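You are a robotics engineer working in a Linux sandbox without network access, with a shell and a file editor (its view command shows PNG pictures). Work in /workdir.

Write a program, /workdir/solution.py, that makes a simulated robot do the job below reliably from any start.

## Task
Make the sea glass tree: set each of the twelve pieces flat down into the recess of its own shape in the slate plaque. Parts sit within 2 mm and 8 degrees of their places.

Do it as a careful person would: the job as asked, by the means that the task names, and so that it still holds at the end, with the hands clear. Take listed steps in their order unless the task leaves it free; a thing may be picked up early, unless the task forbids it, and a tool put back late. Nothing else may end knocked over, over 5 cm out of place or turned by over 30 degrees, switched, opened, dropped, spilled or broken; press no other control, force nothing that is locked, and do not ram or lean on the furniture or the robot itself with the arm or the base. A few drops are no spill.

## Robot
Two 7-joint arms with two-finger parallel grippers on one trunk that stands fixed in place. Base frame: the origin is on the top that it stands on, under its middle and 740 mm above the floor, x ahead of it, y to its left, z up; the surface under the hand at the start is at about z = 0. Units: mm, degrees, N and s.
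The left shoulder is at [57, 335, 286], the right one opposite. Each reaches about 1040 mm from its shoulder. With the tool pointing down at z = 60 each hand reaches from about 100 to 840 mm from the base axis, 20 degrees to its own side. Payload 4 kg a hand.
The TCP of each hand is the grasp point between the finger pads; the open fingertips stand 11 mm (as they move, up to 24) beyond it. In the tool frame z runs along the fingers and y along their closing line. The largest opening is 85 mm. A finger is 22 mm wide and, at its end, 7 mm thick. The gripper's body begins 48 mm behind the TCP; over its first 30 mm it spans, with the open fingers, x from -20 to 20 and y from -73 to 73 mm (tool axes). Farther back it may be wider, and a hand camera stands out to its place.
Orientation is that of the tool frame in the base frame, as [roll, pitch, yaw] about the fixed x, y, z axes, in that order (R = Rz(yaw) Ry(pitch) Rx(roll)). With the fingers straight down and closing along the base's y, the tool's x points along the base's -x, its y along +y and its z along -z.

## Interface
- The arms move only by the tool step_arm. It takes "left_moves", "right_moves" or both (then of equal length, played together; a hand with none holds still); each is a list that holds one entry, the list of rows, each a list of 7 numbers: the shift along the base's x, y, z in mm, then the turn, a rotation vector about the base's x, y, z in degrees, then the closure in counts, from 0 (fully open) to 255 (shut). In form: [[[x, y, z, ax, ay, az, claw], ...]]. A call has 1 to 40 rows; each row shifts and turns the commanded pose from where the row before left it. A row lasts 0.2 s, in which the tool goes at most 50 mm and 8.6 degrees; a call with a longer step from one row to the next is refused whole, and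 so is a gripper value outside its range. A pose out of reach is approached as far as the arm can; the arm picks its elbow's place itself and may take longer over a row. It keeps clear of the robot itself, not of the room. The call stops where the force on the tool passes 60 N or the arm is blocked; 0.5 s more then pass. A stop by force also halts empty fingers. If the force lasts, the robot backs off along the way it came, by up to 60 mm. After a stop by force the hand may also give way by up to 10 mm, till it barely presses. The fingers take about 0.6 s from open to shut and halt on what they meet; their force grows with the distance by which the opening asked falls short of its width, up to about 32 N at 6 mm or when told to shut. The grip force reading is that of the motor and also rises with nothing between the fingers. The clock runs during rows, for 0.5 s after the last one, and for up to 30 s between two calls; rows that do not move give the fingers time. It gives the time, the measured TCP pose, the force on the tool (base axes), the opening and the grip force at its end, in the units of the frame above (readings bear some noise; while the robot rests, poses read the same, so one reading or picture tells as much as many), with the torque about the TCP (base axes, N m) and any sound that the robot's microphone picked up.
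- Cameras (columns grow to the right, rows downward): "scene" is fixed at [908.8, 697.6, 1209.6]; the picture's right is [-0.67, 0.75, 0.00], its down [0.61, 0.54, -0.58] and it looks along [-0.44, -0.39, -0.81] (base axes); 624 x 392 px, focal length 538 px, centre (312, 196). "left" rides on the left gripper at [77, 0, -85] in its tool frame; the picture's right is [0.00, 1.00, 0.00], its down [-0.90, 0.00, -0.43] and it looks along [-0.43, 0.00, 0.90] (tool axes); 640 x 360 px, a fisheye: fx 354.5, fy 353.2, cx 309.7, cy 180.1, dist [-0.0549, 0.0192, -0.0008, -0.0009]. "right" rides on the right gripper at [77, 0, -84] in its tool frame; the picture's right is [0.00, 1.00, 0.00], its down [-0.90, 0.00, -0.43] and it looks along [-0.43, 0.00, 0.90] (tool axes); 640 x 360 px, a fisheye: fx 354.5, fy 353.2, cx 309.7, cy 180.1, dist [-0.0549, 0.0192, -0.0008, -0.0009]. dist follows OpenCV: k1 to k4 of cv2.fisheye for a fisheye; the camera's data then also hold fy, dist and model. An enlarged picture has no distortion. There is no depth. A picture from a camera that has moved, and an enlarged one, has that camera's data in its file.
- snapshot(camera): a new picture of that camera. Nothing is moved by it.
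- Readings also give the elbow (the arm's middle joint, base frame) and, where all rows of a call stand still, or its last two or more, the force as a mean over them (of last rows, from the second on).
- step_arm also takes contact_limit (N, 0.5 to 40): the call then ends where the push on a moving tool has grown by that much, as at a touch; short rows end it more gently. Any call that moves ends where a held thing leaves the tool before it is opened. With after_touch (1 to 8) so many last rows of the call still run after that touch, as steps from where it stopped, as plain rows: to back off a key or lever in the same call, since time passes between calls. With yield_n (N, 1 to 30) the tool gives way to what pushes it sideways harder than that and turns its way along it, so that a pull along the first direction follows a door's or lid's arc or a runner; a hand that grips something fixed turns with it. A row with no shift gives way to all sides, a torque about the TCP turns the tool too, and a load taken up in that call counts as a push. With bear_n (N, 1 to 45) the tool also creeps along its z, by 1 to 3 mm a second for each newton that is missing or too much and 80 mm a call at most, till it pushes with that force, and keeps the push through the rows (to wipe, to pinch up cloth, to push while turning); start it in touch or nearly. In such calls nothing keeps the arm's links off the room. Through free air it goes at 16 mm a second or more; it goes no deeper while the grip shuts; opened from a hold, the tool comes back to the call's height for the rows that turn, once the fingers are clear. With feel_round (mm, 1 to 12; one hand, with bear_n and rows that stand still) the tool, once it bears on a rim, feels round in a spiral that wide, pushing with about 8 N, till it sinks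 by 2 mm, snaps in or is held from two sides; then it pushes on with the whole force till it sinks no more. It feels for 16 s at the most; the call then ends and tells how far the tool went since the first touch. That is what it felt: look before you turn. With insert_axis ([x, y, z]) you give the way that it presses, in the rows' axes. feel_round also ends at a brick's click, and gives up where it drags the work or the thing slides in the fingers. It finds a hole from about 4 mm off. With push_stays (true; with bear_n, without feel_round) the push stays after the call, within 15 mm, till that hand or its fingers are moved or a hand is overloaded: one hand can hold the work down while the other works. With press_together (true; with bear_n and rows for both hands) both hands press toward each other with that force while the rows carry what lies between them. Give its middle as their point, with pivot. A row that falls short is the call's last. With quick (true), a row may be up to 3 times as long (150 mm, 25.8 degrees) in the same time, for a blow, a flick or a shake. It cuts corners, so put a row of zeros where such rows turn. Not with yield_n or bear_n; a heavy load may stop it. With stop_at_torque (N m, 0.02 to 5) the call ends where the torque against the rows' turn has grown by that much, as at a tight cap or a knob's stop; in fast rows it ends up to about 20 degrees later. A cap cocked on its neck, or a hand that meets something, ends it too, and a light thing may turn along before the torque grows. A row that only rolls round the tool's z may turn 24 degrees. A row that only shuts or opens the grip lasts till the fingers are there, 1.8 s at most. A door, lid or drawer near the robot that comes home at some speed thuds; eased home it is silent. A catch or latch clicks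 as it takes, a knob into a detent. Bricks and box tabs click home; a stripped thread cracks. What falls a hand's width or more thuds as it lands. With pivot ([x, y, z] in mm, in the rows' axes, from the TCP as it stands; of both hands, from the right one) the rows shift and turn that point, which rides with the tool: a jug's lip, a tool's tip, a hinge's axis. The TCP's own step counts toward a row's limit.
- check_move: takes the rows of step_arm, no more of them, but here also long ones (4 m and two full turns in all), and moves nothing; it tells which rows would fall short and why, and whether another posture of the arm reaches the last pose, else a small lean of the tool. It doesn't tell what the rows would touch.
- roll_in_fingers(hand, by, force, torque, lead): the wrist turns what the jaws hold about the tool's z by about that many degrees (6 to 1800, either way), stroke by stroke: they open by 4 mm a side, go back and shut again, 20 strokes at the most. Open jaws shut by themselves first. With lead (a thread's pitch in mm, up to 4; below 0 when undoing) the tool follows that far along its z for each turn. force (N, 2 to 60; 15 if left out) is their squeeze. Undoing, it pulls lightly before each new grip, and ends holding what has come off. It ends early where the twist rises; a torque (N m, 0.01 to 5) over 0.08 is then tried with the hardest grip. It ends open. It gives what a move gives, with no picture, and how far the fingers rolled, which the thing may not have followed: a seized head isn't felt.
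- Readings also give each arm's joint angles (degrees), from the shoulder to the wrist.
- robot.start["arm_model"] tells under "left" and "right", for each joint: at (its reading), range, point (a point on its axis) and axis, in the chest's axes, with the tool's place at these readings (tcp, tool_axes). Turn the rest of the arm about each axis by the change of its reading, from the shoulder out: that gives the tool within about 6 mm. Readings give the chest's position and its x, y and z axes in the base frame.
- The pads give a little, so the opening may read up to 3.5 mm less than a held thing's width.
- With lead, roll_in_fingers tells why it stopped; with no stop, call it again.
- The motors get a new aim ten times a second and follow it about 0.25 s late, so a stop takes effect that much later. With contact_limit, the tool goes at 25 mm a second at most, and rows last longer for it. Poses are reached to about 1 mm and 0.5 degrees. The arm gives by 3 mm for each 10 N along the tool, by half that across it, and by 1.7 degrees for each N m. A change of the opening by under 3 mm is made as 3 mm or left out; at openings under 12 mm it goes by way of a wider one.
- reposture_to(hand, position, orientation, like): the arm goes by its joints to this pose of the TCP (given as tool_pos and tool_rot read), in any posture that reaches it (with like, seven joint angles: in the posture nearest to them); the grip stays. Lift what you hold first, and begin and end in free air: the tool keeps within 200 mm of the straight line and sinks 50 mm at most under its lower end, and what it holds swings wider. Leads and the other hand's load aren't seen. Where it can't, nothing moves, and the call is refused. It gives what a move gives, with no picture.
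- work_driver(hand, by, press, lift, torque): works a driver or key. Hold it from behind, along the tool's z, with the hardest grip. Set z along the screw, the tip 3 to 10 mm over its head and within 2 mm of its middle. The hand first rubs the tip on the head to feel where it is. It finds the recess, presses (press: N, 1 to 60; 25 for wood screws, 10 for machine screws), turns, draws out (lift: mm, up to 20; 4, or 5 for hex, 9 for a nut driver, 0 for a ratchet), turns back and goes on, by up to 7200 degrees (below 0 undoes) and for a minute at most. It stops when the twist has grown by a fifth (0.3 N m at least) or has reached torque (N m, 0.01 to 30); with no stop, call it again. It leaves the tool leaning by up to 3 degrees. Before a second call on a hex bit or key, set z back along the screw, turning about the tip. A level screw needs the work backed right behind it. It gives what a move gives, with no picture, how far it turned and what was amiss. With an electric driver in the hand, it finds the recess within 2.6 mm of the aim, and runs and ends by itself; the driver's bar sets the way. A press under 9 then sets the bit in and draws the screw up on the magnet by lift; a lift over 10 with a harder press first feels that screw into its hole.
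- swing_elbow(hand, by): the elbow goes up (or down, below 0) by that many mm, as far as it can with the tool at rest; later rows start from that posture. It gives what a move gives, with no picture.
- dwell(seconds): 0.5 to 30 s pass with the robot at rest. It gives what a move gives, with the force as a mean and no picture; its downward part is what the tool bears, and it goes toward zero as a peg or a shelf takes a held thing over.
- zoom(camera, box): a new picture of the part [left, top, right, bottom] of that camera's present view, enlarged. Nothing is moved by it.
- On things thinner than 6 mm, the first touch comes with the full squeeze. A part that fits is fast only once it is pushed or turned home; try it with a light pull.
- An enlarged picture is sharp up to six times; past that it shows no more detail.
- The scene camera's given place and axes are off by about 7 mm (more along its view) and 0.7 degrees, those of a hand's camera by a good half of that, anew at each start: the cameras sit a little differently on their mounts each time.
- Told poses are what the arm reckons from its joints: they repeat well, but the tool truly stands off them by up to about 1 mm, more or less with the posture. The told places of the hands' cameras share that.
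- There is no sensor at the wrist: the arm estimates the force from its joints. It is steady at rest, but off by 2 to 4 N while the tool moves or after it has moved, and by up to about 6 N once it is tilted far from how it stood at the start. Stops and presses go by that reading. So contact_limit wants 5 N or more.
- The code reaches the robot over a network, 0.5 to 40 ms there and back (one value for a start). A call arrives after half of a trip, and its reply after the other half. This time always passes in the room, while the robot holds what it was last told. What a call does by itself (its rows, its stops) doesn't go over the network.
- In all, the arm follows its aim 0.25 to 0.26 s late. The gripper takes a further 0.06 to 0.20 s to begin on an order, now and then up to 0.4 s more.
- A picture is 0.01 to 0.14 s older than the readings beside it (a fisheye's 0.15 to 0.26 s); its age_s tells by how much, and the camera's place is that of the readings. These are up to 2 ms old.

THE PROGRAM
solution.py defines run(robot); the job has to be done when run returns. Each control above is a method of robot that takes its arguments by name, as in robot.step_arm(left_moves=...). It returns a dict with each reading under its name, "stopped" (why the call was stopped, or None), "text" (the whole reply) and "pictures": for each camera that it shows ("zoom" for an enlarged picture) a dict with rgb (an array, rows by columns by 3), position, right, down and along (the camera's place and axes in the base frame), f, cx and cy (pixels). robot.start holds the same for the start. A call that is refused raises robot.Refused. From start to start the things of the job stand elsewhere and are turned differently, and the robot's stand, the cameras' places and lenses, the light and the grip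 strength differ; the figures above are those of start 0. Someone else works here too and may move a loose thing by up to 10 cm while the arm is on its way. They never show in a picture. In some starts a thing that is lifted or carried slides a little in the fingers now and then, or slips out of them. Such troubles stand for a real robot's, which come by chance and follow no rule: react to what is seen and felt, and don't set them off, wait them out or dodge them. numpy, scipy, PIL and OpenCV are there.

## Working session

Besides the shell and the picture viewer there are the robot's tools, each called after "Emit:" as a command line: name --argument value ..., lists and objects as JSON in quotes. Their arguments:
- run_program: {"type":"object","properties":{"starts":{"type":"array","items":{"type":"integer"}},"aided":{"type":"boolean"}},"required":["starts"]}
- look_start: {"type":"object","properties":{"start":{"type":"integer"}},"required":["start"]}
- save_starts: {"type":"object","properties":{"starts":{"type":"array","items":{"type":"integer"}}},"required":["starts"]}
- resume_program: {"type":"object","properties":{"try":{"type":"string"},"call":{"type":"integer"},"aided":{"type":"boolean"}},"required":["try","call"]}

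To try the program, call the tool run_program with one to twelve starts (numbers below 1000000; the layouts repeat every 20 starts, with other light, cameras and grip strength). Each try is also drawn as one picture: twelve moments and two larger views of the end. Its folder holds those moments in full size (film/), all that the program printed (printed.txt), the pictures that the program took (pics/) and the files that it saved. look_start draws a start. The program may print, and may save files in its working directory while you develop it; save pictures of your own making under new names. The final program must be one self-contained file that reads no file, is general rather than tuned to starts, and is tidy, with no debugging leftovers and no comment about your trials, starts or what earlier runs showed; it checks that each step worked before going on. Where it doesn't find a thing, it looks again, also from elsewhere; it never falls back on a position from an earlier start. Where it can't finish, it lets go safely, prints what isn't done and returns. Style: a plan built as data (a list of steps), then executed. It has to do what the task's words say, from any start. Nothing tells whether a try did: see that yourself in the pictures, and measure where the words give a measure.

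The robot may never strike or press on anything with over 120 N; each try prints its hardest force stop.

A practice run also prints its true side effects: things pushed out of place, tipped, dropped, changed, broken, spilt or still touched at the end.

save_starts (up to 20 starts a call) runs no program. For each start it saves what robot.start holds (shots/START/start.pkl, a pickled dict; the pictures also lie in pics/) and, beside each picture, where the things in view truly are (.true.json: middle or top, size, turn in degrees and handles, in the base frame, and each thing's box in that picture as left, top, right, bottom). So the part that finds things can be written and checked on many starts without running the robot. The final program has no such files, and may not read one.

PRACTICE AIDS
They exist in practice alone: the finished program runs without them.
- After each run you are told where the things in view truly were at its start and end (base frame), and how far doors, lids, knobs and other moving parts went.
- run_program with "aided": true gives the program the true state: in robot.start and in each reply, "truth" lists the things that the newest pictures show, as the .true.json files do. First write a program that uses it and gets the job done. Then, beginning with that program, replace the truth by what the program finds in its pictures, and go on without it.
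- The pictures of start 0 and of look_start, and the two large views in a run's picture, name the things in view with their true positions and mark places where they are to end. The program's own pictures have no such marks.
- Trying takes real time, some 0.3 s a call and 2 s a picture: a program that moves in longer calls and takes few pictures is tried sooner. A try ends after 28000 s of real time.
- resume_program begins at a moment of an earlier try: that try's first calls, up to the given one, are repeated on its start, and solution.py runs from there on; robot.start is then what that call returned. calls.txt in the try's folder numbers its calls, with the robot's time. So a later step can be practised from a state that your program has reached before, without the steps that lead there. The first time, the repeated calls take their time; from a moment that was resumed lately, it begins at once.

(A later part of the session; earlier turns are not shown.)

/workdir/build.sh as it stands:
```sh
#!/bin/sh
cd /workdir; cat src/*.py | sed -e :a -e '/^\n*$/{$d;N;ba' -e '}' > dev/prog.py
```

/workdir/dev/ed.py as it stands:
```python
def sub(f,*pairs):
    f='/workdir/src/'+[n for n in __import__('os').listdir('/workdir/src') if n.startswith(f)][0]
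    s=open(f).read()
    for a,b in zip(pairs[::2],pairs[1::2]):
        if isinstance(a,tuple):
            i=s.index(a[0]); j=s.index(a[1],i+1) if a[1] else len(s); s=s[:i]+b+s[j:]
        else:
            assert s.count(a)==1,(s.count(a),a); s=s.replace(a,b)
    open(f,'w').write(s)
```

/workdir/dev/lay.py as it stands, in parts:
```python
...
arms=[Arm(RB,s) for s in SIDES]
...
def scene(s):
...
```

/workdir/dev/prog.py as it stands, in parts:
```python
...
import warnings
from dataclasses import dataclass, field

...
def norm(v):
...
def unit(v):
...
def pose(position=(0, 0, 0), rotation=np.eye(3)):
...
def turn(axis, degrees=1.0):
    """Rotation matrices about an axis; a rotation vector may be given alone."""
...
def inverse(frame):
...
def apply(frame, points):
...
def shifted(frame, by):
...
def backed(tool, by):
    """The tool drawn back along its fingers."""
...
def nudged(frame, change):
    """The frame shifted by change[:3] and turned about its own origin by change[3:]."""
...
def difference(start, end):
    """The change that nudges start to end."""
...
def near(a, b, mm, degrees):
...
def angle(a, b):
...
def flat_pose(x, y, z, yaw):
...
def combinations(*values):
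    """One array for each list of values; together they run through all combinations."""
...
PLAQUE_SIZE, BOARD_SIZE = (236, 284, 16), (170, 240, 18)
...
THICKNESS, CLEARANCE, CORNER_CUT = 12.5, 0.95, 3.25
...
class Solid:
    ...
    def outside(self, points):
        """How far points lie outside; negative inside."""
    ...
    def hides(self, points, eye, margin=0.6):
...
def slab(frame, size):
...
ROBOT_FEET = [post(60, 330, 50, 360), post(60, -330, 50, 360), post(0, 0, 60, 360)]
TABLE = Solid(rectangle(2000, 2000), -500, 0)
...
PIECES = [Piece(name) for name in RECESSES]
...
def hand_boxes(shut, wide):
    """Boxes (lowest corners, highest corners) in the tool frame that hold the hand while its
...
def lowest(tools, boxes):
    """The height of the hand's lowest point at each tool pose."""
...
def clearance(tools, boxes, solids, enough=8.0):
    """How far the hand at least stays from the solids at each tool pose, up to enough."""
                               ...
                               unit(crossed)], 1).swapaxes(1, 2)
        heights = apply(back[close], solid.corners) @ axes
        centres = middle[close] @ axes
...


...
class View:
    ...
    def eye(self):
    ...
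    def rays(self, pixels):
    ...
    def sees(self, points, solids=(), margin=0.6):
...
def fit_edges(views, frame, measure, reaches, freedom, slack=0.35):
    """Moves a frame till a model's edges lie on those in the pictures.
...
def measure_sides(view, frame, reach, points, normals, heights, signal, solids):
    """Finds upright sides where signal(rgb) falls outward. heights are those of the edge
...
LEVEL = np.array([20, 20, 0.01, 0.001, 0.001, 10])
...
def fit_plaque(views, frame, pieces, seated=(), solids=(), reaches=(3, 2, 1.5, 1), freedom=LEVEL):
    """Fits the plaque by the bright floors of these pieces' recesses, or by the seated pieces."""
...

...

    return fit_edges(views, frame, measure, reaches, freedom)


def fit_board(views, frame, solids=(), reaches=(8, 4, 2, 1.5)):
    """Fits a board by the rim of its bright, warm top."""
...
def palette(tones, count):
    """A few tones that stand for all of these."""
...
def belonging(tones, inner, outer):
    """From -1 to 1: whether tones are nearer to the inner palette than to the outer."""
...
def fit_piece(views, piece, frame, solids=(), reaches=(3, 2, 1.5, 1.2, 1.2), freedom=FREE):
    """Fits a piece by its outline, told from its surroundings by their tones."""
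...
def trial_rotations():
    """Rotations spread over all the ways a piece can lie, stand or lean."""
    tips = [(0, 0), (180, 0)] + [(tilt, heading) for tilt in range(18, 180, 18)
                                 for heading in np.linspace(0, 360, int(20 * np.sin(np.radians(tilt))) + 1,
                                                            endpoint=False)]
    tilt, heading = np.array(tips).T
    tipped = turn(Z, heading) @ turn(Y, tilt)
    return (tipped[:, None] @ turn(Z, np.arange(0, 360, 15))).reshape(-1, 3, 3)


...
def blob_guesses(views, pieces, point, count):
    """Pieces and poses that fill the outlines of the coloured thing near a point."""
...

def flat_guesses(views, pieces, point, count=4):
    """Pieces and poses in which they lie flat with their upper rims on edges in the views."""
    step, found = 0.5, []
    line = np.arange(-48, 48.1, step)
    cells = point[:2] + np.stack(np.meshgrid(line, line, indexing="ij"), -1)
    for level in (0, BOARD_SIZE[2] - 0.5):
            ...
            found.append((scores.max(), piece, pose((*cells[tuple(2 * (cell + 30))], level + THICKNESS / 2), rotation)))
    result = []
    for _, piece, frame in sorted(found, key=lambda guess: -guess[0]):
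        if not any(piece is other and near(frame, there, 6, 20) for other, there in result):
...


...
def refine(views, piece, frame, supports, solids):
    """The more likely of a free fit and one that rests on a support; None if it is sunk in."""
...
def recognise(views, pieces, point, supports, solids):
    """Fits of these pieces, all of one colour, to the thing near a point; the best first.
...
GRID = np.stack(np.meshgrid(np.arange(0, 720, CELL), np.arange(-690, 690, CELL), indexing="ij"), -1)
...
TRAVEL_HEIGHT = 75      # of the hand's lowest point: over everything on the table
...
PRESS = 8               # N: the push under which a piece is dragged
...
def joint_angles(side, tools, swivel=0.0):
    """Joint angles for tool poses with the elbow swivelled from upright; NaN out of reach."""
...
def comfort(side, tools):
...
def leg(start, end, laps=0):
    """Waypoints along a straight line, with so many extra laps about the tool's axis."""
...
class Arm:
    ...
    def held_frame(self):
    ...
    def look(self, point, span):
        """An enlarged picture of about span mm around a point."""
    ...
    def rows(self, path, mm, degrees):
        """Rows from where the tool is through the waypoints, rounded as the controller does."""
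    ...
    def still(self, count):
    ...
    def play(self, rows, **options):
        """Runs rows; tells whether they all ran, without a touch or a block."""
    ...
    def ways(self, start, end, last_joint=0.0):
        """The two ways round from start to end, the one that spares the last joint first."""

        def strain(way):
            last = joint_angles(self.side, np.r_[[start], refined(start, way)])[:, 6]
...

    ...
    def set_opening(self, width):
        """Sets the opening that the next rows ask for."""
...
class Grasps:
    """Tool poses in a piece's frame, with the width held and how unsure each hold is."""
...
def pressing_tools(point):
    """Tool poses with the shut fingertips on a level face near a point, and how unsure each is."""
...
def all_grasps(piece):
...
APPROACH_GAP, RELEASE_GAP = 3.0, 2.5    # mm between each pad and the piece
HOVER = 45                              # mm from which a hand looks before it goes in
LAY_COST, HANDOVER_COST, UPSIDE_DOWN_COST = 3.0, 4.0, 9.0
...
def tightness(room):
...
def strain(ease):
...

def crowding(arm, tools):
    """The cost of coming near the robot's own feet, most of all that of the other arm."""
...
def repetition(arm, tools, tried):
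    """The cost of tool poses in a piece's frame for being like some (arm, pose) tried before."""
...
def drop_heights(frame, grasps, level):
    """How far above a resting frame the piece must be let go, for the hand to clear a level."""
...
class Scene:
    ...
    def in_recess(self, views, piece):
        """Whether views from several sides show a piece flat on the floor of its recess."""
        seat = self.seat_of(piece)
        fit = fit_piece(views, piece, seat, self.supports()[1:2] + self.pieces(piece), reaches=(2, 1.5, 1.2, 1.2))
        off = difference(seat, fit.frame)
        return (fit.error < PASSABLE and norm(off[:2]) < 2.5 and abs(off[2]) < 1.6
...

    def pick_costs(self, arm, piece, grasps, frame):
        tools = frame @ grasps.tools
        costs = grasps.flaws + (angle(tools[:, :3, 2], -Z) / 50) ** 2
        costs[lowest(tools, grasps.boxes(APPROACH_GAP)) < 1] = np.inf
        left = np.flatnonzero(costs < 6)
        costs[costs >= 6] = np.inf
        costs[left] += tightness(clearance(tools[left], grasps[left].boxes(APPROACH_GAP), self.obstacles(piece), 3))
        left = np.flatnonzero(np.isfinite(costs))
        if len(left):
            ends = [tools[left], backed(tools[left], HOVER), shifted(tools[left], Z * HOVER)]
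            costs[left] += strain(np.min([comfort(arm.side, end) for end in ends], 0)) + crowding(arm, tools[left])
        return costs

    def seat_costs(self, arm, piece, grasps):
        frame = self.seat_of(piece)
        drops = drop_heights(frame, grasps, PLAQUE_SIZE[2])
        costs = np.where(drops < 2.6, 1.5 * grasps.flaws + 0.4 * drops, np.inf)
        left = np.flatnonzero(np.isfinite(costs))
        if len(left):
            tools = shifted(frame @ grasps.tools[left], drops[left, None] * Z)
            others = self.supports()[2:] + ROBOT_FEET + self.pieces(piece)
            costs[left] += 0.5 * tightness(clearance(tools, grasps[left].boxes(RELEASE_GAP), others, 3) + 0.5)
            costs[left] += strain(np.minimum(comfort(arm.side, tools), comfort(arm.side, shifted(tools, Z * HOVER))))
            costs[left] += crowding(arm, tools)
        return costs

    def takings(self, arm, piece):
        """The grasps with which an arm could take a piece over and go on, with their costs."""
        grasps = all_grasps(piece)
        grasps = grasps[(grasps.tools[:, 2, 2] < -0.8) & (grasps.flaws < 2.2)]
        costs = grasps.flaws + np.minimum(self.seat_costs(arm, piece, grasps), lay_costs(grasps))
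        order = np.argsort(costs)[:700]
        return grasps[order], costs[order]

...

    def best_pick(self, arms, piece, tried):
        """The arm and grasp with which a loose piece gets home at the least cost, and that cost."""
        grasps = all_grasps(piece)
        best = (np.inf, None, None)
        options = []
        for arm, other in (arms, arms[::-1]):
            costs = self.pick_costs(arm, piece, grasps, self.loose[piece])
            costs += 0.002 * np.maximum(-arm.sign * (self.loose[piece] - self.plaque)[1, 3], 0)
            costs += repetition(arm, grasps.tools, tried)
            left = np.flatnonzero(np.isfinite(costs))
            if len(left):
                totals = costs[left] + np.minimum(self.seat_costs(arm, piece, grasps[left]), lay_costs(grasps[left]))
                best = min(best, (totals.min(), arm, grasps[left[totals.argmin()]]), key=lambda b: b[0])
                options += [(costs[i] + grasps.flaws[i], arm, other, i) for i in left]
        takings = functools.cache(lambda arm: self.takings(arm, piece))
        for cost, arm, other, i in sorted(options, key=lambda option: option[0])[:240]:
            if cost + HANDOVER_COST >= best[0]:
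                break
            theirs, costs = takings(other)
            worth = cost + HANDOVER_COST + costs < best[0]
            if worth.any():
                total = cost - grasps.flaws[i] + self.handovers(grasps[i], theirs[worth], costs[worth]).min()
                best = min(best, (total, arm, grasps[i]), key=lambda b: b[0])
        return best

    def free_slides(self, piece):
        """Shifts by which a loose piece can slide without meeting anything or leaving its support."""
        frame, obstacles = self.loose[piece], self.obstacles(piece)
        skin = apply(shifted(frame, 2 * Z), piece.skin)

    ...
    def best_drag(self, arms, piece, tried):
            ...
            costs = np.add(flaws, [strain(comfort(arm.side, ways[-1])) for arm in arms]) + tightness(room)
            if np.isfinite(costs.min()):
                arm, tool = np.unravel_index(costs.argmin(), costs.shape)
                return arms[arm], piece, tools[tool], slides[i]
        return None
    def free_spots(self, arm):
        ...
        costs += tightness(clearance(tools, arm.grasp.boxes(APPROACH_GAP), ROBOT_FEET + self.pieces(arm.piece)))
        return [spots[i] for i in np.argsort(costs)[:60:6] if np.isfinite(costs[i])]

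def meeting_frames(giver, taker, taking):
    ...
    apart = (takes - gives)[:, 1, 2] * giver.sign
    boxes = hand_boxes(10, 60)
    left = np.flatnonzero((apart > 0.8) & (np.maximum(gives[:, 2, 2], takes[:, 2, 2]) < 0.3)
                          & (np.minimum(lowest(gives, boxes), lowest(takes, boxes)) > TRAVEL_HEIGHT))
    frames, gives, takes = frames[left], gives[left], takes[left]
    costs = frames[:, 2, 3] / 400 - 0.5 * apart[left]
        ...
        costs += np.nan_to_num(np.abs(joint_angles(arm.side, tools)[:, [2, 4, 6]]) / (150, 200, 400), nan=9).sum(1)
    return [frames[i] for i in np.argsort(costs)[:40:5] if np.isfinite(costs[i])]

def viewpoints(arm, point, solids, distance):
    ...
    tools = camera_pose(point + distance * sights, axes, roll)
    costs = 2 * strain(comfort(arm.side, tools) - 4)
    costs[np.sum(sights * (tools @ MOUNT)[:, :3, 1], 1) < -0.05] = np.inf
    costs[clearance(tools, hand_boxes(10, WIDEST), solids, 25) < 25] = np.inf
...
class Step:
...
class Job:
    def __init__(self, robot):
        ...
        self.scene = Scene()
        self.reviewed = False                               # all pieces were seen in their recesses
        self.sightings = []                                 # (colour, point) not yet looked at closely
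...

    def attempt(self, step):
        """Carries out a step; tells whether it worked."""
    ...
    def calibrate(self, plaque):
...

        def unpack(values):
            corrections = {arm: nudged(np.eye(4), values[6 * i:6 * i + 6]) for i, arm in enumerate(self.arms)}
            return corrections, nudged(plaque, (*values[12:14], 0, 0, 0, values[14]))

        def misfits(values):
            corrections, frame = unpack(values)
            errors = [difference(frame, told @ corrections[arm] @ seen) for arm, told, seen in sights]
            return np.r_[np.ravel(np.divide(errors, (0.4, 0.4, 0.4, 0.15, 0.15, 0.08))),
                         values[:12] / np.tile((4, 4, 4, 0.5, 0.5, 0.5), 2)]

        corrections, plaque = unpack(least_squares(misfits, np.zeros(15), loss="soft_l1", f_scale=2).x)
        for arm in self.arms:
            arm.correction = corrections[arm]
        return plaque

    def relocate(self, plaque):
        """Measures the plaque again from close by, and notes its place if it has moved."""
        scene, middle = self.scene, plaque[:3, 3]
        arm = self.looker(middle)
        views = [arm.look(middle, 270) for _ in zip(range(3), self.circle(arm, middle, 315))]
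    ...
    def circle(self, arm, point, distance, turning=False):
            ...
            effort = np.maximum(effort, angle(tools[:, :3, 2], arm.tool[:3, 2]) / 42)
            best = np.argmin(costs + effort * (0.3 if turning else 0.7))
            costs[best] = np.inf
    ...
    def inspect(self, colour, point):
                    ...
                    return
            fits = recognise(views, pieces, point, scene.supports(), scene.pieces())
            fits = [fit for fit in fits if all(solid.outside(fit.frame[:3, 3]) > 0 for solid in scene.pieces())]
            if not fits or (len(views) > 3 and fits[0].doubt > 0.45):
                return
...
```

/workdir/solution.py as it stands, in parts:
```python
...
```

```bash
cd /workdir && grep -n '.\{101,\}' src/*.py | cut -d: -f3- 
```

```text
        crossed = np.cross((solid.edges @ rotations)[:, :, None], np.eye(3)).reshape(len(close), -1, 3)
        axes = np.concatenate([np.broadcast_to(np.eye(3), rotations.shape), solid.normals @ rotations,
        return unit(np.concatenate([local, np.ones_like(local[..., :1])], -1) @ self.camera[:3, :3].T)
    """Colours as lightness, redness and blueness, on a scale on which shade changes only the first."""
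        points, normals, heights = [*points, *there], [*normals, *outward], heights + [levels] * len(there)
        return measure_sides(view, there, reach, np.array(points), np.array(normals), np.transpose(heights),
        kept, mask = mask, free & (belonging(tones, palette(tones[core], 6), palette(tones[around], 20)) > 0)
                                 for heading in np.linspace(0, 360, int(20 * np.sin(np.radians(tilt))) + 1,
        steps = np.linalg.solve(weighted @ rows + 0.02 * np.eye(6), weighted @ gaps[..., None])[..., 0]
            normals.append(unit(np.cross(view.rays(touching + spokes[:, ::-1] * (-1, 1)), view.rays(touching))))
        total = total + view.sees(points) * (slopes ** 2).sum(-1) / (power + 8 * np.median(power) + 0.1)
    return cv2.GaussianBlur(np.dstack([total.real, total.imag]).astype(np.float32), (0, 0), 1.8) / len(views)
            np.add.at(pattern, tuple(np.round(points.T + 30).astype(int)), np.c_[doubled.real, doubled.imag])
            found.append((scores.max(), piece, pose((*cells[tuple(2 * (cell + 30))], level + THICKNESS / 2), rotation)))
    return max(solid.corners[:, 2].max() for solid in supports if solid.outside(point * (1, 1, 0)) < 2)
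    searches = (lambda: blob_guesses(views, pieces, point, 6), lambda: flat_guesses(views, pieces, point),
        fits += filter(None, (refine(views, piece, frame, supports, solids) for piece, frame in search()))
    padded = cv2.copyMakeBorder(image, *[half] * 4, cv2.BORDER_CONSTANT, value=float(np.median(image)))
    return ndimage.binary_erosion(cv2.fillConvexPoly(np.zeros(warmth.shape, np.uint8), hull, 1), iterations=7)
        self.grasp = Grasps((inverse(frame) @ self.tool)[None], np.array([self.width + 0.2]), self.grasp.flaws)
        if not (self.play(self.rows(path, mm, 8.4) + self.still(3)) and near(self.tool, path[-1], 6, 3)):
            reply = self.robot.check_move(**{self.side + "_moves": [self.rows(path, 2000, 60) or self.still(1)]})
        return sorted(sorted((leg(start, end, laps) for laps in (-1, 0, 1)), key=len)[:2], key=strain)
        middles += [way + self.ways(self.home, over)[0] for way in self.ways(rise, self.home, self.joints[6])]
            if not self.play(self.rows([goal], 20, 8.4) + self.still(3)) or near(self.tool, goal, 6, 3):
    tilt, shift, depth = combinations(range(-180, 180, 15), (-7, -3.5, 0, 3.5, 7), (-0.7, 0.8, 2.2, 4.5, 8))
    return Grasps(np.r_[tools, tools @ flat_pose(0, 0, 0, 180)], np.tile(widths, 2), np.tile(flaws, 2))
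        return [TABLE, slab(self.plaque, PLAQUE_SIZE)] + [slab(board, BOARD_SIZE) for board in self.boards]
        fit = fit_piece(views, piece, seat, self.supports()[1:2] + self.pieces(piece), reaches=(2, 1.5, 1.2, 1.2))
        costs[left] += tightness(clearance(tools[left], grasps[left].boxes(APPROACH_GAP), self.obstacles(piece), 3))
            costs[left] += strain(np.min([comfort(arm.side, end) for end in ends], 0)) + crowding(arm, tools[left])
            costs[left] += 0.5 * tightness(clearance(tools, grasps[left].boxes(RELEASE_GAP), others, 3) + 0.5)
            costs[left] += strain(np.minimum(comfort(arm.side, tools), comfort(arm.side, shifted(tools, Z * HOVER))))
                totals = costs[left] + np.minimum(self.seat_costs(arm, piece, grasps[left]), lay_costs(grasps[left]))
                best = min(best, (totals.min(), arm, grasps[left[totals.argmin()]]), key=lambda b: b[0])
                total = cost - grasps.flaws[i] + self.handovers(grasps[i], theirs[worth], costs[worth]).min()
        """Shifts by which a loose piece can slide without meeting anything or leaving its support."""
        """The arm, the tool pose on top of a piece and the shift that best bare it to the fingers."""
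        worth = [min(self.pick_costs(arm, piece, grasps, shifted(frame, slide)).min(initial=8) for arm in arms)
            costs = np.add(flaws, [strain(comfort(arm.side, ways[-1])) for arm in arms]) + tightness(room)
        spots = np.concatenate([board @ spots for board in self.boards]) @ laying_frame(arm.piece, arm.grasp)
        costs = (strain(comfort(arm.side, tools)) + norm(spots[:, :2, 3] - (380, 120 * arm.sign)) / 200
        costs += tightness(clearance(tools, arm.grasp.boxes(APPROACH_GAP), ROBOT_FEET + self.pieces(arm.piece)))
                          & (np.minimum(lowest(gives, boxes), lowest(takes, boxes)) > TRAVEL_HEIGHT))
        costs += strain(np.minimum(comfort(arm.side, tools), comfort(arm.side, backed(tools, 2 * HOVER))) - 3)
        costs += np.nan_to_num(np.abs(joint_angles(arm.side, tools)[:, [2, 4, 6]]) / (150, 200, 400), nan=9).sum(1)
    tilt, heading, roll, aiming = combinations((14, 38), range(0, 360, 30), range(0, 360, 30), (0.45, 1))
        costs += 3 * np.array([solid.hides(point[None], point + distance * sight)[0] for sight in sights])
        self.sightings = []                                 # (colour, point) not yet looked at closely
        self.tried = {piece: [] for piece in PIECES}        # (arm, tool pose) each was gone for with
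                position, target = (np.multiply(point, (1, arm.sign, 1)) for point in (position, target))
            corrections = {arm: nudged(np.eye(4), values[6 * i:6 * i + 6]) for i, arm in enumerate(self.arms)}
            errors = [difference(frame, told @ corrections[arm] @ seen) for arm, told, seen in sights]
        corrections, plaque = unpack(least_squares(misfits, np.zeros(15), loss="soft_l1", f_scale=2).x)
            effort = np.maximum(norm(tools[:, :3, 3] - arm.tool[:3, 3]) / 230, np.abs(last_joints - arm.joints[6]) / 42)
                if norm((scene.seat_of(piece)[:3, 3] - point)[:2]) < 20 and scene.in_recess(views, piece):
            fits = [fit for fit in fits if all(solid.outside(fit.frame[:3, 3]) > 0 for solid in scene.pieces())]
            self.note_colours([view for _, view in self.tour(STATIONS + FURTHER_STATIONS)], wary=False)
        gap = next((gap for gap in (6, 5, 4) if clearance(tool[None], grasp.boxes(gap), obstacles)[0] > 2.5), APPROACH_GAP)
            arm.play(arm.still(3) + arm.rows([shifted(arm.tool, slide)], 3, 2) + arm.still(2), bear_n=PRESS)
            plaque = fit_plaque([view], scene.plaque, empty, solids=scene.pieces() + [piece.solid(arm.held_frame())],
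        fit = fit_piece([arm.look(seat[:3, 3], 70)], piece, seat, scene.supports()[1:2] + scene.pieces(), freedom=LEVEL)
        """The step that brings a piece nearer to its recess, sparing those that have just failed."""
        return [Step("place", (piece,)) for piece in pieces] + [Step("review")] * (not self.reviewed)
```

```bash
cd /workdir/dev && cp prog.py /tmp/prog_before.py && cat > /tmp/e.py <<'E'
from ed import sub
sub('00','from dataclasses import dataclass, field','from dataclasses import dataclass')
sub('20',
('''        crossed = np.cross((solid.edges @ rotations)''','''        heights = apply(back[close]'''),
'''        crossed = unit(np.cross((solid.edges @ rotations)[:, :, None], np.eye(3)))
        axes = [np.broadcast_to(np.eye(3), rotations.shape), solid.normals @ rotations,
                crossed.reshape(len(close), -1, 3)]
        axes = np.concatenate(axes, 1).swapaxes(1, 2)
''')
sub('30',
'''        return unit(np.concatenate([local, np.ones_like(local[..., :1])], -1) @ self.camera[:3, :3].T)
''','''        local = np.concatenate([local, np.ones_like(local[..., :1])], -1)
        return unit(local @ self.camera[:3, :3].T)
''',
'''"""Colours as lightness, redness and blueness, on a scale on which shade changes only the first."""''',
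'''"""Colours as lightness, redness and blueness; shade changes only the first of these."""''',
('''        points, normals, heights = [*points, *there]''','''    return fit_edges(views, frame, measure, reaches, freedom)


def fit_board'''),
'''        points.extend(there)
        normals.extend(outward)
        heights.extend([levels] * len(there))
    points, normals, heights = np.array(points), np.array(normals), np.transpose(heights)

    def measure(view, there, reach):
        return measure_sides(view, there, reach, points, normals, heights,
                             lambda rgb: rgb.mean(-1), solids)

''',
'''        kept, mask = mask, free & (belonging(tones, palette(tones[core], 6), palette(tones[around], 20)) > 0)
''','''        kept = mask
        mask = free & (belonging(tones, palette(tones[core], 6), palette(tones[around], 20)) > 0)
''',
('''    tips = [(0, 0), (180, 0)] +''','''    tilt, heading = np.array(tips).T'''),
'''    tips = [(0, 0), (180, 0)]
    for tilt in range(18, 180, 18):
        count = int(20 * np.sin(np.radians(tilt))) + 1
        tips += [(tilt, heading) for heading in np.linspace(0, 360, count, endpoint=False)]
''',
'''        steps = np.linalg.solve(weighted @ rows + 0.02 * np.eye(6), weighted @ gaps[..., None])[..., 0]
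        rotations, places = turn(steps[:, 3:]) @ rotations, places + steps[:, :3]
''','''        steps = np.linalg.solve(weighted @ rows + 0.02 * np.eye(6), weighted @ gaps[..., None])
        rotations, places = turn(steps[:, 3:, 0]) @ rotations, places + steps[:, :3, 0]
''',
'''            normals.append(unit(np.cross(view.rays(touching + spokes[:, ::-1] * (-1, 1)), view.rays(touching))))
''','''            beside = touching + spokes[:, ::-1] * (-1, 1)
            normals.append(unit(np.cross(view.rays(beside), view.rays(touching))))
''',
('''        total = total + view.sees(points)''','''def flat_guesses'''),
'''        edges = (slopes ** 2).sum(-1) / (power + 8 * np.median(power) + 0.1)
        total = total + view.sees(points) * edges / len(views)
    return cv2.GaussianBlur(np.dstack([total.real, total.imag]).astype(np.float32), (0, 0), 1.8)


''',
'''    step, found = 0.5, []
    line = np.arange(-48, 48.1, step)
''','''    line, found = np.arange(-48, 48.1, 0.5), []
''',
('''            np.add.at(pattern, tuple(np.round(points.T''','''    result = []
    for _, piece, frame in sorted(found'''),
'''            rim_cells = tuple(np.round(points.T + 30).astype(int))
            np.add.at(pattern, rim_cells, np.c_[doubled.real, doubled.imag])
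            scores = cv2.matchTemplate(edges, pattern, cv2.TM_CCORR) / len(points)
            row, column = np.unravel_index(scores.argmax(), scores.shape)
            x, y = cells[2 * (row + 30), 2 * (column + 30)]
            found.append((scores.max(), piece, pose((x, y, level + THICKNESS / 2), rotation)))
''',
'''    return max(solid.corners[:, 2].max() for solid in supports if solid.outside(point * (1, 1, 0)) < 2)
''','''    under = [solid for solid in supports if solid.outside(point * (1, 1, 0)) < 2]
    return max(solid.corners[:, 2].max() for solid in under)
''',
'''    searches = (lambda: blob_guesses(views, pieces, point, 6), lambda: flat_guesses(views, pieces, point),
''','''    searches = (lambda: blob_guesses(views, pieces, point, 6),
                lambda: flat_guesses(views, pieces, point),
''',
'''        fits += filter(None, (refine(views, piece, frame, supports, solids) for piece, frame in search()))
''','''        fits += filter(None, (refine(views, *guess, supports, solids) for guess in search()))
''')
sub('35',
'''    padded = cv2.copyMakeBorder(image, *[half] * 4, cv2.BORDER_CONSTANT, value=float(np.median(image)))
''','''    padded = np.pad(image, half, constant_values=np.median(image))
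''',
'''    return ndimage.binary_erosion(cv2.fillConvexPoly(np.zeros(warmth.shape, np.uint8), hull, 1), iterations=7)
''','''    filled = cv2.fillConvexPoly(np.zeros(warmth.shape, np.uint8), hull, 1)
    return ndimage.binary_erosion(filled, iterations=7)
''')
sub('40',
'''        self.grasp = Grasps((inverse(frame) @ self.tool)[None], np.array([self.width + 0.2]), self.grasp.flaws)
''','''        tool = inverse(frame) @ self.tool
        self.grasp = Grasps(tool[None], np.array([self.width + 0.2]), self.grasp.flaws)
''',
'''        if not (self.play(self.rows(path, mm, 8.4) + self.still(3)) and near(self.tool, path[-1], 6, 3)):
''','''        ran = self.play(self.rows(path, mm, 8.4) + self.still(3))
        if not (ran and near(self.tool, path[-1], 6, 3)):
''',
'''        try:
            reply = self.robot.check_move(**{self.side + "_moves": [self.rows(path, 2000, 60) or self.still(1)]})
''','''        rows = self.rows(path, 2000, 60) or self.still(1)
        try:
            reply = self.robot.check_move(**{self.side + "_moves": [rows]})
''',
'''        return sorted(sorted((leg(start, end, laps) for laps in (-1, 0, 1)), key=len)[:2], key=strain)
''','''        shortest = sorted((leg(start, end, laps) for laps in (-1, 0, 1)), key=len)[:2]
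        return sorted(shortest, key=twist)
''','''        def strain(way):''','''        def twist(way):''',
'''        middles += [way + self.ways(self.home, over)[0] for way in self.ways(rise, self.home, self.joints[6])]
''','''        for way in self.ways(rise, self.home, self.joints[6]):
            middles.append(way + self.ways(self.home, over)[0])
''',
'''            if not self.play(self.rows([goal], 20, 8.4) + self.still(3)) or near(self.tool, goal, 6, 3):
''','''            ran = self.play(self.rows([goal], 20, 8.4) + self.still(3))
            if not ran or near(self.tool, goal, 6, 3):
''')
sub('50',
'''    tilt, shift, depth = combinations(range(-180, 180, 15), (-7, -3.5, 0, 3.5, 7), (-0.7, 0.8, 2.2, 4.5, 8))
''','''    tilt, shift, depth = combinations(range(-180, 180, 15), (-7, -3.5, 0, 3.5, 7),
                                      (-0.7, 0.8, 2.2, 4.5, 8))
''',
'''    return Grasps(np.r_[tools, tools @ flat_pose(0, 0, 0, 180)], np.tile(widths, 2), np.tile(flaws, 2))
''','''    turned_round = tools @ flat_pose(0, 0, 0, 180)
    return Grasps(np.r_[tools, turned_round], np.tile(widths, 2), np.tile(flaws, 2))
''')
sub('60',
'''def crowding(arm, tools):''','''def reach_strain(arm, *stages, spare=0):
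    """The cost of the least comfortable of some stages of a move, for each way to make it."""
    return strain(np.min([comfort(arm.side, tools) for tools in stages], 0) - spare)


def crowding(arm, tools):''',
'''        return [TABLE, slab(self.plaque, PLAQUE_SIZE)] + [slab(board, BOARD_SIZE) for board in self.boards]
''','''        """The table, the plaque and the boards, in this order."""
        boards = [slab(board, BOARD_SIZE) for board in self.boards]
        return [TABLE, slab(self.plaque, PLAQUE_SIZE), *boards]
''',
'''        seat = self.seat_of(piece)
        fit = fit_piece(views, piece, seat, self.supports()[1:2] + self.pieces(piece), reaches=(2, 1.5, 1.2, 1.2))
''','''        seat, solids = self.seat_of(piece), self.supports()[1:2] + self.pieces(piece)
        fit = fit_piece(views, piece, seat, solids, reaches=(2, 1.5, 1.2, 1.2))
''',
('''    def pick_costs(self''','''    def takings(self'''),
'''    def pick_costs(self, arm, piece, grasps, frame):
        """What it takes to pick up a piece that lies in this frame, by each of these grasps."""
        tools = frame @ grasps.tools
        costs = grasps.flaws + (angle(tools[:, :3, 2], -Z) / 50) ** 2
        costs[(costs >= 6) | (lowest(tools, grasps.boxes(APPROACH_GAP)) < 1)] = np.inf
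        left = np.flatnonzero(np.isfinite(costs))
        boxes = grasps[left].boxes(APPROACH_GAP)
        costs[left] += tightness(clearance(tools[left], boxes, self.obstacles(piece), 3))
        left = np.flatnonzero(np.isfinite(costs))
        if len(left):
            tools = tools[left]
            costs[left] += reach_strain(arm, tools, backed(tools, HOVER), shifted(tools, Z * HOVER))
            costs[left] += crowding(arm, tools)
        return costs

    def seat_costs(self, arm, piece, grasps):
        """What it takes to set a piece into its recess, by each of these grasps."""
        frame = self.seat_of(piece)
        drops = drop_heights(frame, grasps, PLAQUE_SIZE[2])
        costs = np.where(drops < 2.6, 1.5 * grasps.flaws + 0.4 * drops, np.inf)
        left = np.flatnonzero(np.isfinite(costs))
        if len(left):
            tools = shifted(frame @ grasps.tools[left], drops[left, None] * Z)
            others = self.supports()[2:] + ROBOT_FEET + self.pieces(piece)
            room = clearance(tools, grasps[left].boxes(RELEASE_GAP), others, 3)
            costs[left] += 0.5 * tightness(room + 0.5) + crowding(arm, tools)
            costs[left] += reach_strain(arm, tools, shifted(tools, Z * HOVER))
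        return costs

    def finish_costs(self, arm, piece, grasps):
        return np.minimum(self.seat_costs(arm, piece, grasps), lay_costs(grasps))

''',
'''        costs = grasps.flaws + np.minimum(self.seat_costs(arm, piece, grasps), lay_costs(grasps))
''','''        costs = grasps.flaws + self.finish_costs(arm, piece, grasps)
''',
('''    def best_pick(self''','''    def free_slides'''),
'''    def best_pick(self, arms, piece, tried):
        """The least cost at which a loose piece gets home, and the arm and grasp to begin with."""
        grasps, frame = all_grasps(piece), self.loose[piece]
        best, options = (np.inf, None, None), []
        for arm, other in (arms, arms[::-1]):
            costs = self.pick_costs(arm, piece, grasps, frame)
            costs += 0.002 * np.maximum(-arm.sign * (frame - self.plaque)[1, 3], 0)
            costs += repetition(arm, grasps.tools, tried)
            left = np.flatnonzero(np.isfinite(costs))
            if len(left):
                totals = costs[left] + self.finish_costs(arm, piece, grasps[left])
                if totals.min() < best[0]:
                    best = (totals.min(), arm, grasps[left[totals.argmin()]])
                options += [(costs[i], arm, other, grasps[i]) for i in left]
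        takings = functools.cache(lambda arm: self.takings(arm, piece))
        options.sort(key=lambda option: option[0] + option[3].flaws[0])
        for cost, arm, other, grasp in options[:240]:
            least = cost + grasp.flaws[0] + HANDOVER_COST
            if least >= best[0]:
                break
            theirs, costs = takings(other)
            worth = least + costs < best[0]
            if worth.any():
                total = cost + self.handovers(grasp, theirs[worth], costs[worth]).min()
                if total < best[0]:
                    best = (total, arm, grasp)
        return best

''',
'''"""Shifts by which a loose piece can slide without meeting anything or leaving its support."""''',
'''"""Shifts by which a loose piece can slide on its support without meeting anything."""''',
('''        """The arm, the tool pose on top of a piece''','''            if np.isfinite(costs.min()):'''),
'''        """The arm, piece, tool pose on top of it and shift that best bare it to the fingers."""
        frame, obstacles = self.loose[piece], self.obstacles(piece)

        def cost_after(slide):
            there = shifted(frame, slide)
            costs = [self.pick_costs(arm, piece, all_grasps(piece), there) for arm in arms]
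            return np.min(costs, initial=8) + norm(slide) / 100

        tools, flaws = pressing_tools(np.r_[frame[:2, 3], apply(frame, piece.skin)[:, 2].max()])
        flaws = [flaws + crowding(arm, tools) + reach_strain(arm, backed(tools, HOVER))
                 + repetition(arm, inverse(frame) @ tools, tried) for arm in arms]
        for slide in sorted(self.free_slides(piece), key=cost_after)[:12]:
            stages = [shifted(tools, share * slide) for share in np.linspace(0, 1, 5)]
            room = np.min([clearance(stage, hand_boxes(0, 0), obstacles, 3) for stage in stages], 0)
            costs = np.add(flaws, [reach_strain(arm, stages[-1]) for arm in arms]) + tightness(room)
''','''tools[tool], slides[i]''','''tools[tool], slide''',
('''        spots = np.concatenate([board @ spots''','''        return [spots[i] for i'''),
'''        spots = np.concatenate([board @ spots for board in self.boards])
        spots = spots @ laying_frame(arm.piece, arm.grasp)
        tools, others = spots @ arm.grasp.tools[0], self.pieces(arm.piece)
        costs = reach_strain(arm, tools) + norm(spots[:, :2, 3] - (380, 120 * arm.sign)) / 200
        costs += np.nan_to_num(np.abs(joint_angles(arm.side, tools)[:, 6] - arm.joints[6])) / 200
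        for solid in others:
            away = norm(spots[:, :3, 3] - solid.middle)
            costs += np.where(away < 54, np.inf, np.maximum(80 - away, 0) / 12)
        costs += tightness(clearance(tools, arm.grasp.boxes(APPROACH_GAP), ROBOT_FEET + others))
''',
('''    boxes = hand_boxes(10, 60)
    left = np''','''    frames, gives, takes = frames[left]'''),
'''    height = np.minimum(*(lowest(tools, hand_boxes(10, 60)) for tools in (gives, takes)))
    upward = np.maximum(gives[:, 2, 2], takes[:, 2, 2])
    left = np.flatnonzero((apart > 0.8) & (upward < 0.3) & (height > TRAVEL_HEIGHT))
''',
('''        costs += strain(np.minimum(comfort(arm.side, tools), comfort(arm.side, backed(tools, 2''','''    return [frames[i] for i'''),
'''        twists = np.abs(joint_angles(arm.side, tools)[:, [2, 4, 6]]) / (150, 200, 400)
        costs += reach_strain(arm, tools, backed(tools, 2 * HOVER), spare=3)
        costs += np.nan_to_num(twists, nan=9).sum(1)
''',
'''    tilt, heading, roll, aiming = combinations((14, 38), range(0, 360, 30), range(0, 360, 30), (0.45, 1))
''','''    all_round = range(0, 360, 30)
    tilt, heading, roll, aiming = combinations((14, 38), all_round, all_round, (0.45, 1))
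''',
'''    costs = 2 * strain(comfort(arm.side, tools) - 4)
''','''    costs = 2 * reach_strain(arm, tools, spare=4)
''',
'''        costs += 3 * np.array([solid.hides(point[None], point + distance * sight)[0] for sight in sights])
''','''        costs += [3 * solid.hides(point[None], point + distance * sight)[0] for sight in sights]
''')
sub('70',
('''        self.reviewed = False ''','''    def attempt('''),
'''        self.reviewed = False   # whether all pieces were seen in their recesses at the end
        self.sightings = []     # (colour, point) not yet looked at closely
        self.last_seen = {}     # where each missing piece was last known to be
        self.tried = {piece: [] for piece in PIECES}    # (arm, tool pose) used on each piece

''',
'''                position, target = (np.multiply(point, (1, arm.sign, 1)) for point in (position, target))
''','''                position, target = np.multiply((position, target), (1, arm.sign, 1))
''',
('''        def unpack(values):''','''    def relocate('''),
'''        def unpack(values):
            corrections = nudged(np.eye(4), values[:12].reshape(2, 6))
            x, y, yaw = values[12:]
            return dict(zip(self.arms, corrections)), nudged(plaque, (x, y, 0, 0, 0, yaw))

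        def misfits(values):
            corrections, frame = unpack(values)
            errors = [difference(frame, told @ corrections[arm] @ seen)
                      for arm, told, seen in sights]
            return np.r_[np.ravel(np.divide(errors, (0.4, 0.4, 0.4, 0.15, 0.15, 0.08))),
                         values[:12] / np.tile((4, 4, 4, 0.5, 0.5, 0.5), 2)]

        solution = least_squares(misfits, np.zeros(15), loss="soft_l1", f_scale=2)
        corrections, plaque = unpack(solution.x)
        for arm in self.arms:
            arm.correction = corrections[arm]
        return plaque

''',
('''            effort = np.maximum(norm(tools''','''            best = np.argmin(costs + effort'''),
'''            effort = np.max([norm(tools[:, :3, 3] - arm.tool[:3, 3]) / 230,
                             angle(tools[:, :3, 2], arm.tool[:3, 2]) / 42,
                             np.abs(last_joints - arm.joints[6]) / 42], 0)
''',
'''                if norm((scene.seat_of(piece)[:3, 3] - point)[:2]) < 20 and scene.in_recess(views, piece):
''','''                away = norm((scene.seat_of(piece)[:3, 3] - point)[:2])
                if away < 20 and scene.in_recess(views, piece):
''',
'''            fits = recognise(views, pieces, point, scene.supports(), scene.pieces())
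            fits = [fit for fit in fits if all(solid.outside(fit.frame[:3, 3]) > 0 for solid in scene.pieces())]
''','''            known = scene.pieces()
            fits = [fit for fit in recognise(views, pieces, point, scene.supports(), known)
                    if all(solid.outside(fit.frame[:3, 3]) > 0 for solid in known)]
''',
'''            self.note_colours([view for _, view in self.tour(STATIONS + FURTHER_STATIONS)], wary=False)
''','''            views = [view for _, view in self.tour(STATIONS + FURTHER_STATIONS)]
            self.note_colours(views, wary=False)
''',
'''        gap = next((gap for gap in (6, 5, 4) if clearance(tool[None], grasp.boxes(gap), obstacles)[0] > 2.5), APPROACH_GAP)
        arm.set_opening(grasp.widths[0] + 2 * gap)
''','''        gaps = [gap for gap in (4, 5, 6) if clearance(tool[None], grasp.boxes(gap), obstacles) > 2.5]
        arm.set_opening(grasp.widths[0] + 2 * max(gaps, default=APPROACH_GAP))
''',
'''            arm.play(arm.still(3) + arm.rows([shifted(arm.tool, slide)], 3, 2) + arm.still(2), bear_n=PRESS)
''','''            rows = arm.still(3) + arm.rows([shifted(arm.tool, slide)], 3, 2) + arm.still(2)
            arm.play(rows, bear_n=PRESS)
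''',
'''            plaque = fit_plaque([view], scene.plaque, empty, solids=scene.pieces() + [piece.solid(arm.held_frame())],
''','''            screens = scene.pieces() + [piece.solid(arm.held_frame())]
            plaque = fit_plaque([view], scene.plaque, empty, solids=screens,
''',
'''        fit = fit_piece([arm.look(seat[:3, 3], 70)], piece, seat, scene.supports()[1:2] + scene.pieces(), freedom=LEVEL)
''','''        screens = scene.supports()[1:2] + scene.pieces()
        fit = fit_piece([arm.look(seat[:3, 3], 70)], piece, seat, screens, freedom=LEVEL)
''',
'''"""The step that brings a piece nearer to its recess, sparing those that have just failed."""''',
'''"""The step that brings a piece nearer to its recess; just failed ones count for less."""''',
'''        return [Step("place", (piece,)) for piece in pieces] + [Step("review")] * (not self.reviewed)
''','''        steps = [Step("place", (piece,)) for piece in pieces]
        return steps if self.reviewed else steps + [Step("review")]
''')
E
PYTHONPATH=. python3 /tmp/e.py; ../build.sh; grep -n '.\{101,\}' ../src/*.py | cut -d: -f1,3-; cat > t_same.py <<'E'
import sys; sys.path.insert(0,'/tmp')
from lay import *
import prog_before as B, prog as A, time
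def conv(M,sc):
    s=M.Scene(); s.plaque=sc.plaque; s.boards=sc.boards; s.table=np.ones(GRID.shape[:2],bool); s.loose={M.PIECES[PIECES.index(p)]:f for p,f in sc.loose.items()}; return s
for s in (0,8):
    sc,P=scene(s)
    for k in (2,5,10):
        out=[]
        for M in (A,B):
            x=conv(M,sc); t=time.time(); c,a,g=x.best_pick(arms,M.PIECES[k],[]); 
            d=x.best_drag(arms,M.PIECES[k],[]) if k==5 else None
            out.append((round(c,3),a and a.side,g and g.tools[0,:3,3].round(2).tolist(),d and (d[0].side,d[3].round(1).tolist()),round(time.time()-t,1)))
        print(out)
E
python3 t_same.py
```

```text
../src/70_job.py:        gaps = [gap for gap in (4, 5, 6) if clearance(tool[None], grasp.boxes(gap), obstacles) > 2.5]
[(np.float64(1.075), 'left', [-0.09, -4.08, 23.41], None, 0.4), (np.float64(1.075), 'left', [-0.09, -4.08, 23.41], None, 0.4)]
[(np.float64(8.544), 'left', [-8.77, 26.68, 0.0], ('left', [0.0, 24.0, 0.0]), 11.8), (np.float64(8.544), 'left', [-8.77, 26.68, 0.0], ('left', [0.0, 24.0, 0.0]), 13.6)]
[(inf, None, None, None, 0.1), (inf, None, None, None, 0.1)]
[(np.float64(1.42), 'left', [8.81, 0.73, 23.45], None, 0.4), (np.float64(1.42), 'left', [8.81, 0.73, 23.45], None, 0.4)]
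[(inf, None, None, ('right', [-0.4, 12.0, 0.0]), 11.0), (inf, None, None, ('right', [-0.4, 12.0, 0.0]), 11.1)]
[(np.float64(0.797), 'left', [-4.04, -1.25, 23.37], None, 0.5), (np.float64(0.797), 'left', [-4.04, -1.25, 23.37], None, 0.4)]
```

```bash
cd /workdir/dev && cat > /tmp/e.py <<'E'
from ed import sub
sub('70','''        gaps = [gap for gap in (4, 5, 6) if clearance(tool[None], grasp.boxes(gap), obstacles) > 2.5]
''','''        gaps = [gap for gap in (4, 5, 6)
                if clearance(tool[None], grasp.boxes(gap), obstacles)[0] > 2.5]
''')
E
PYTHONPATH=. python3 /tmp/e.py; ../build.sh; cp prog.py ../solution.py; cp prog.py /workdir/dev/v1.py; python3 -c "
import sys; sys.path.insert(0,'/workdir'); import solution; print('ok')"
```

```text
ok
```

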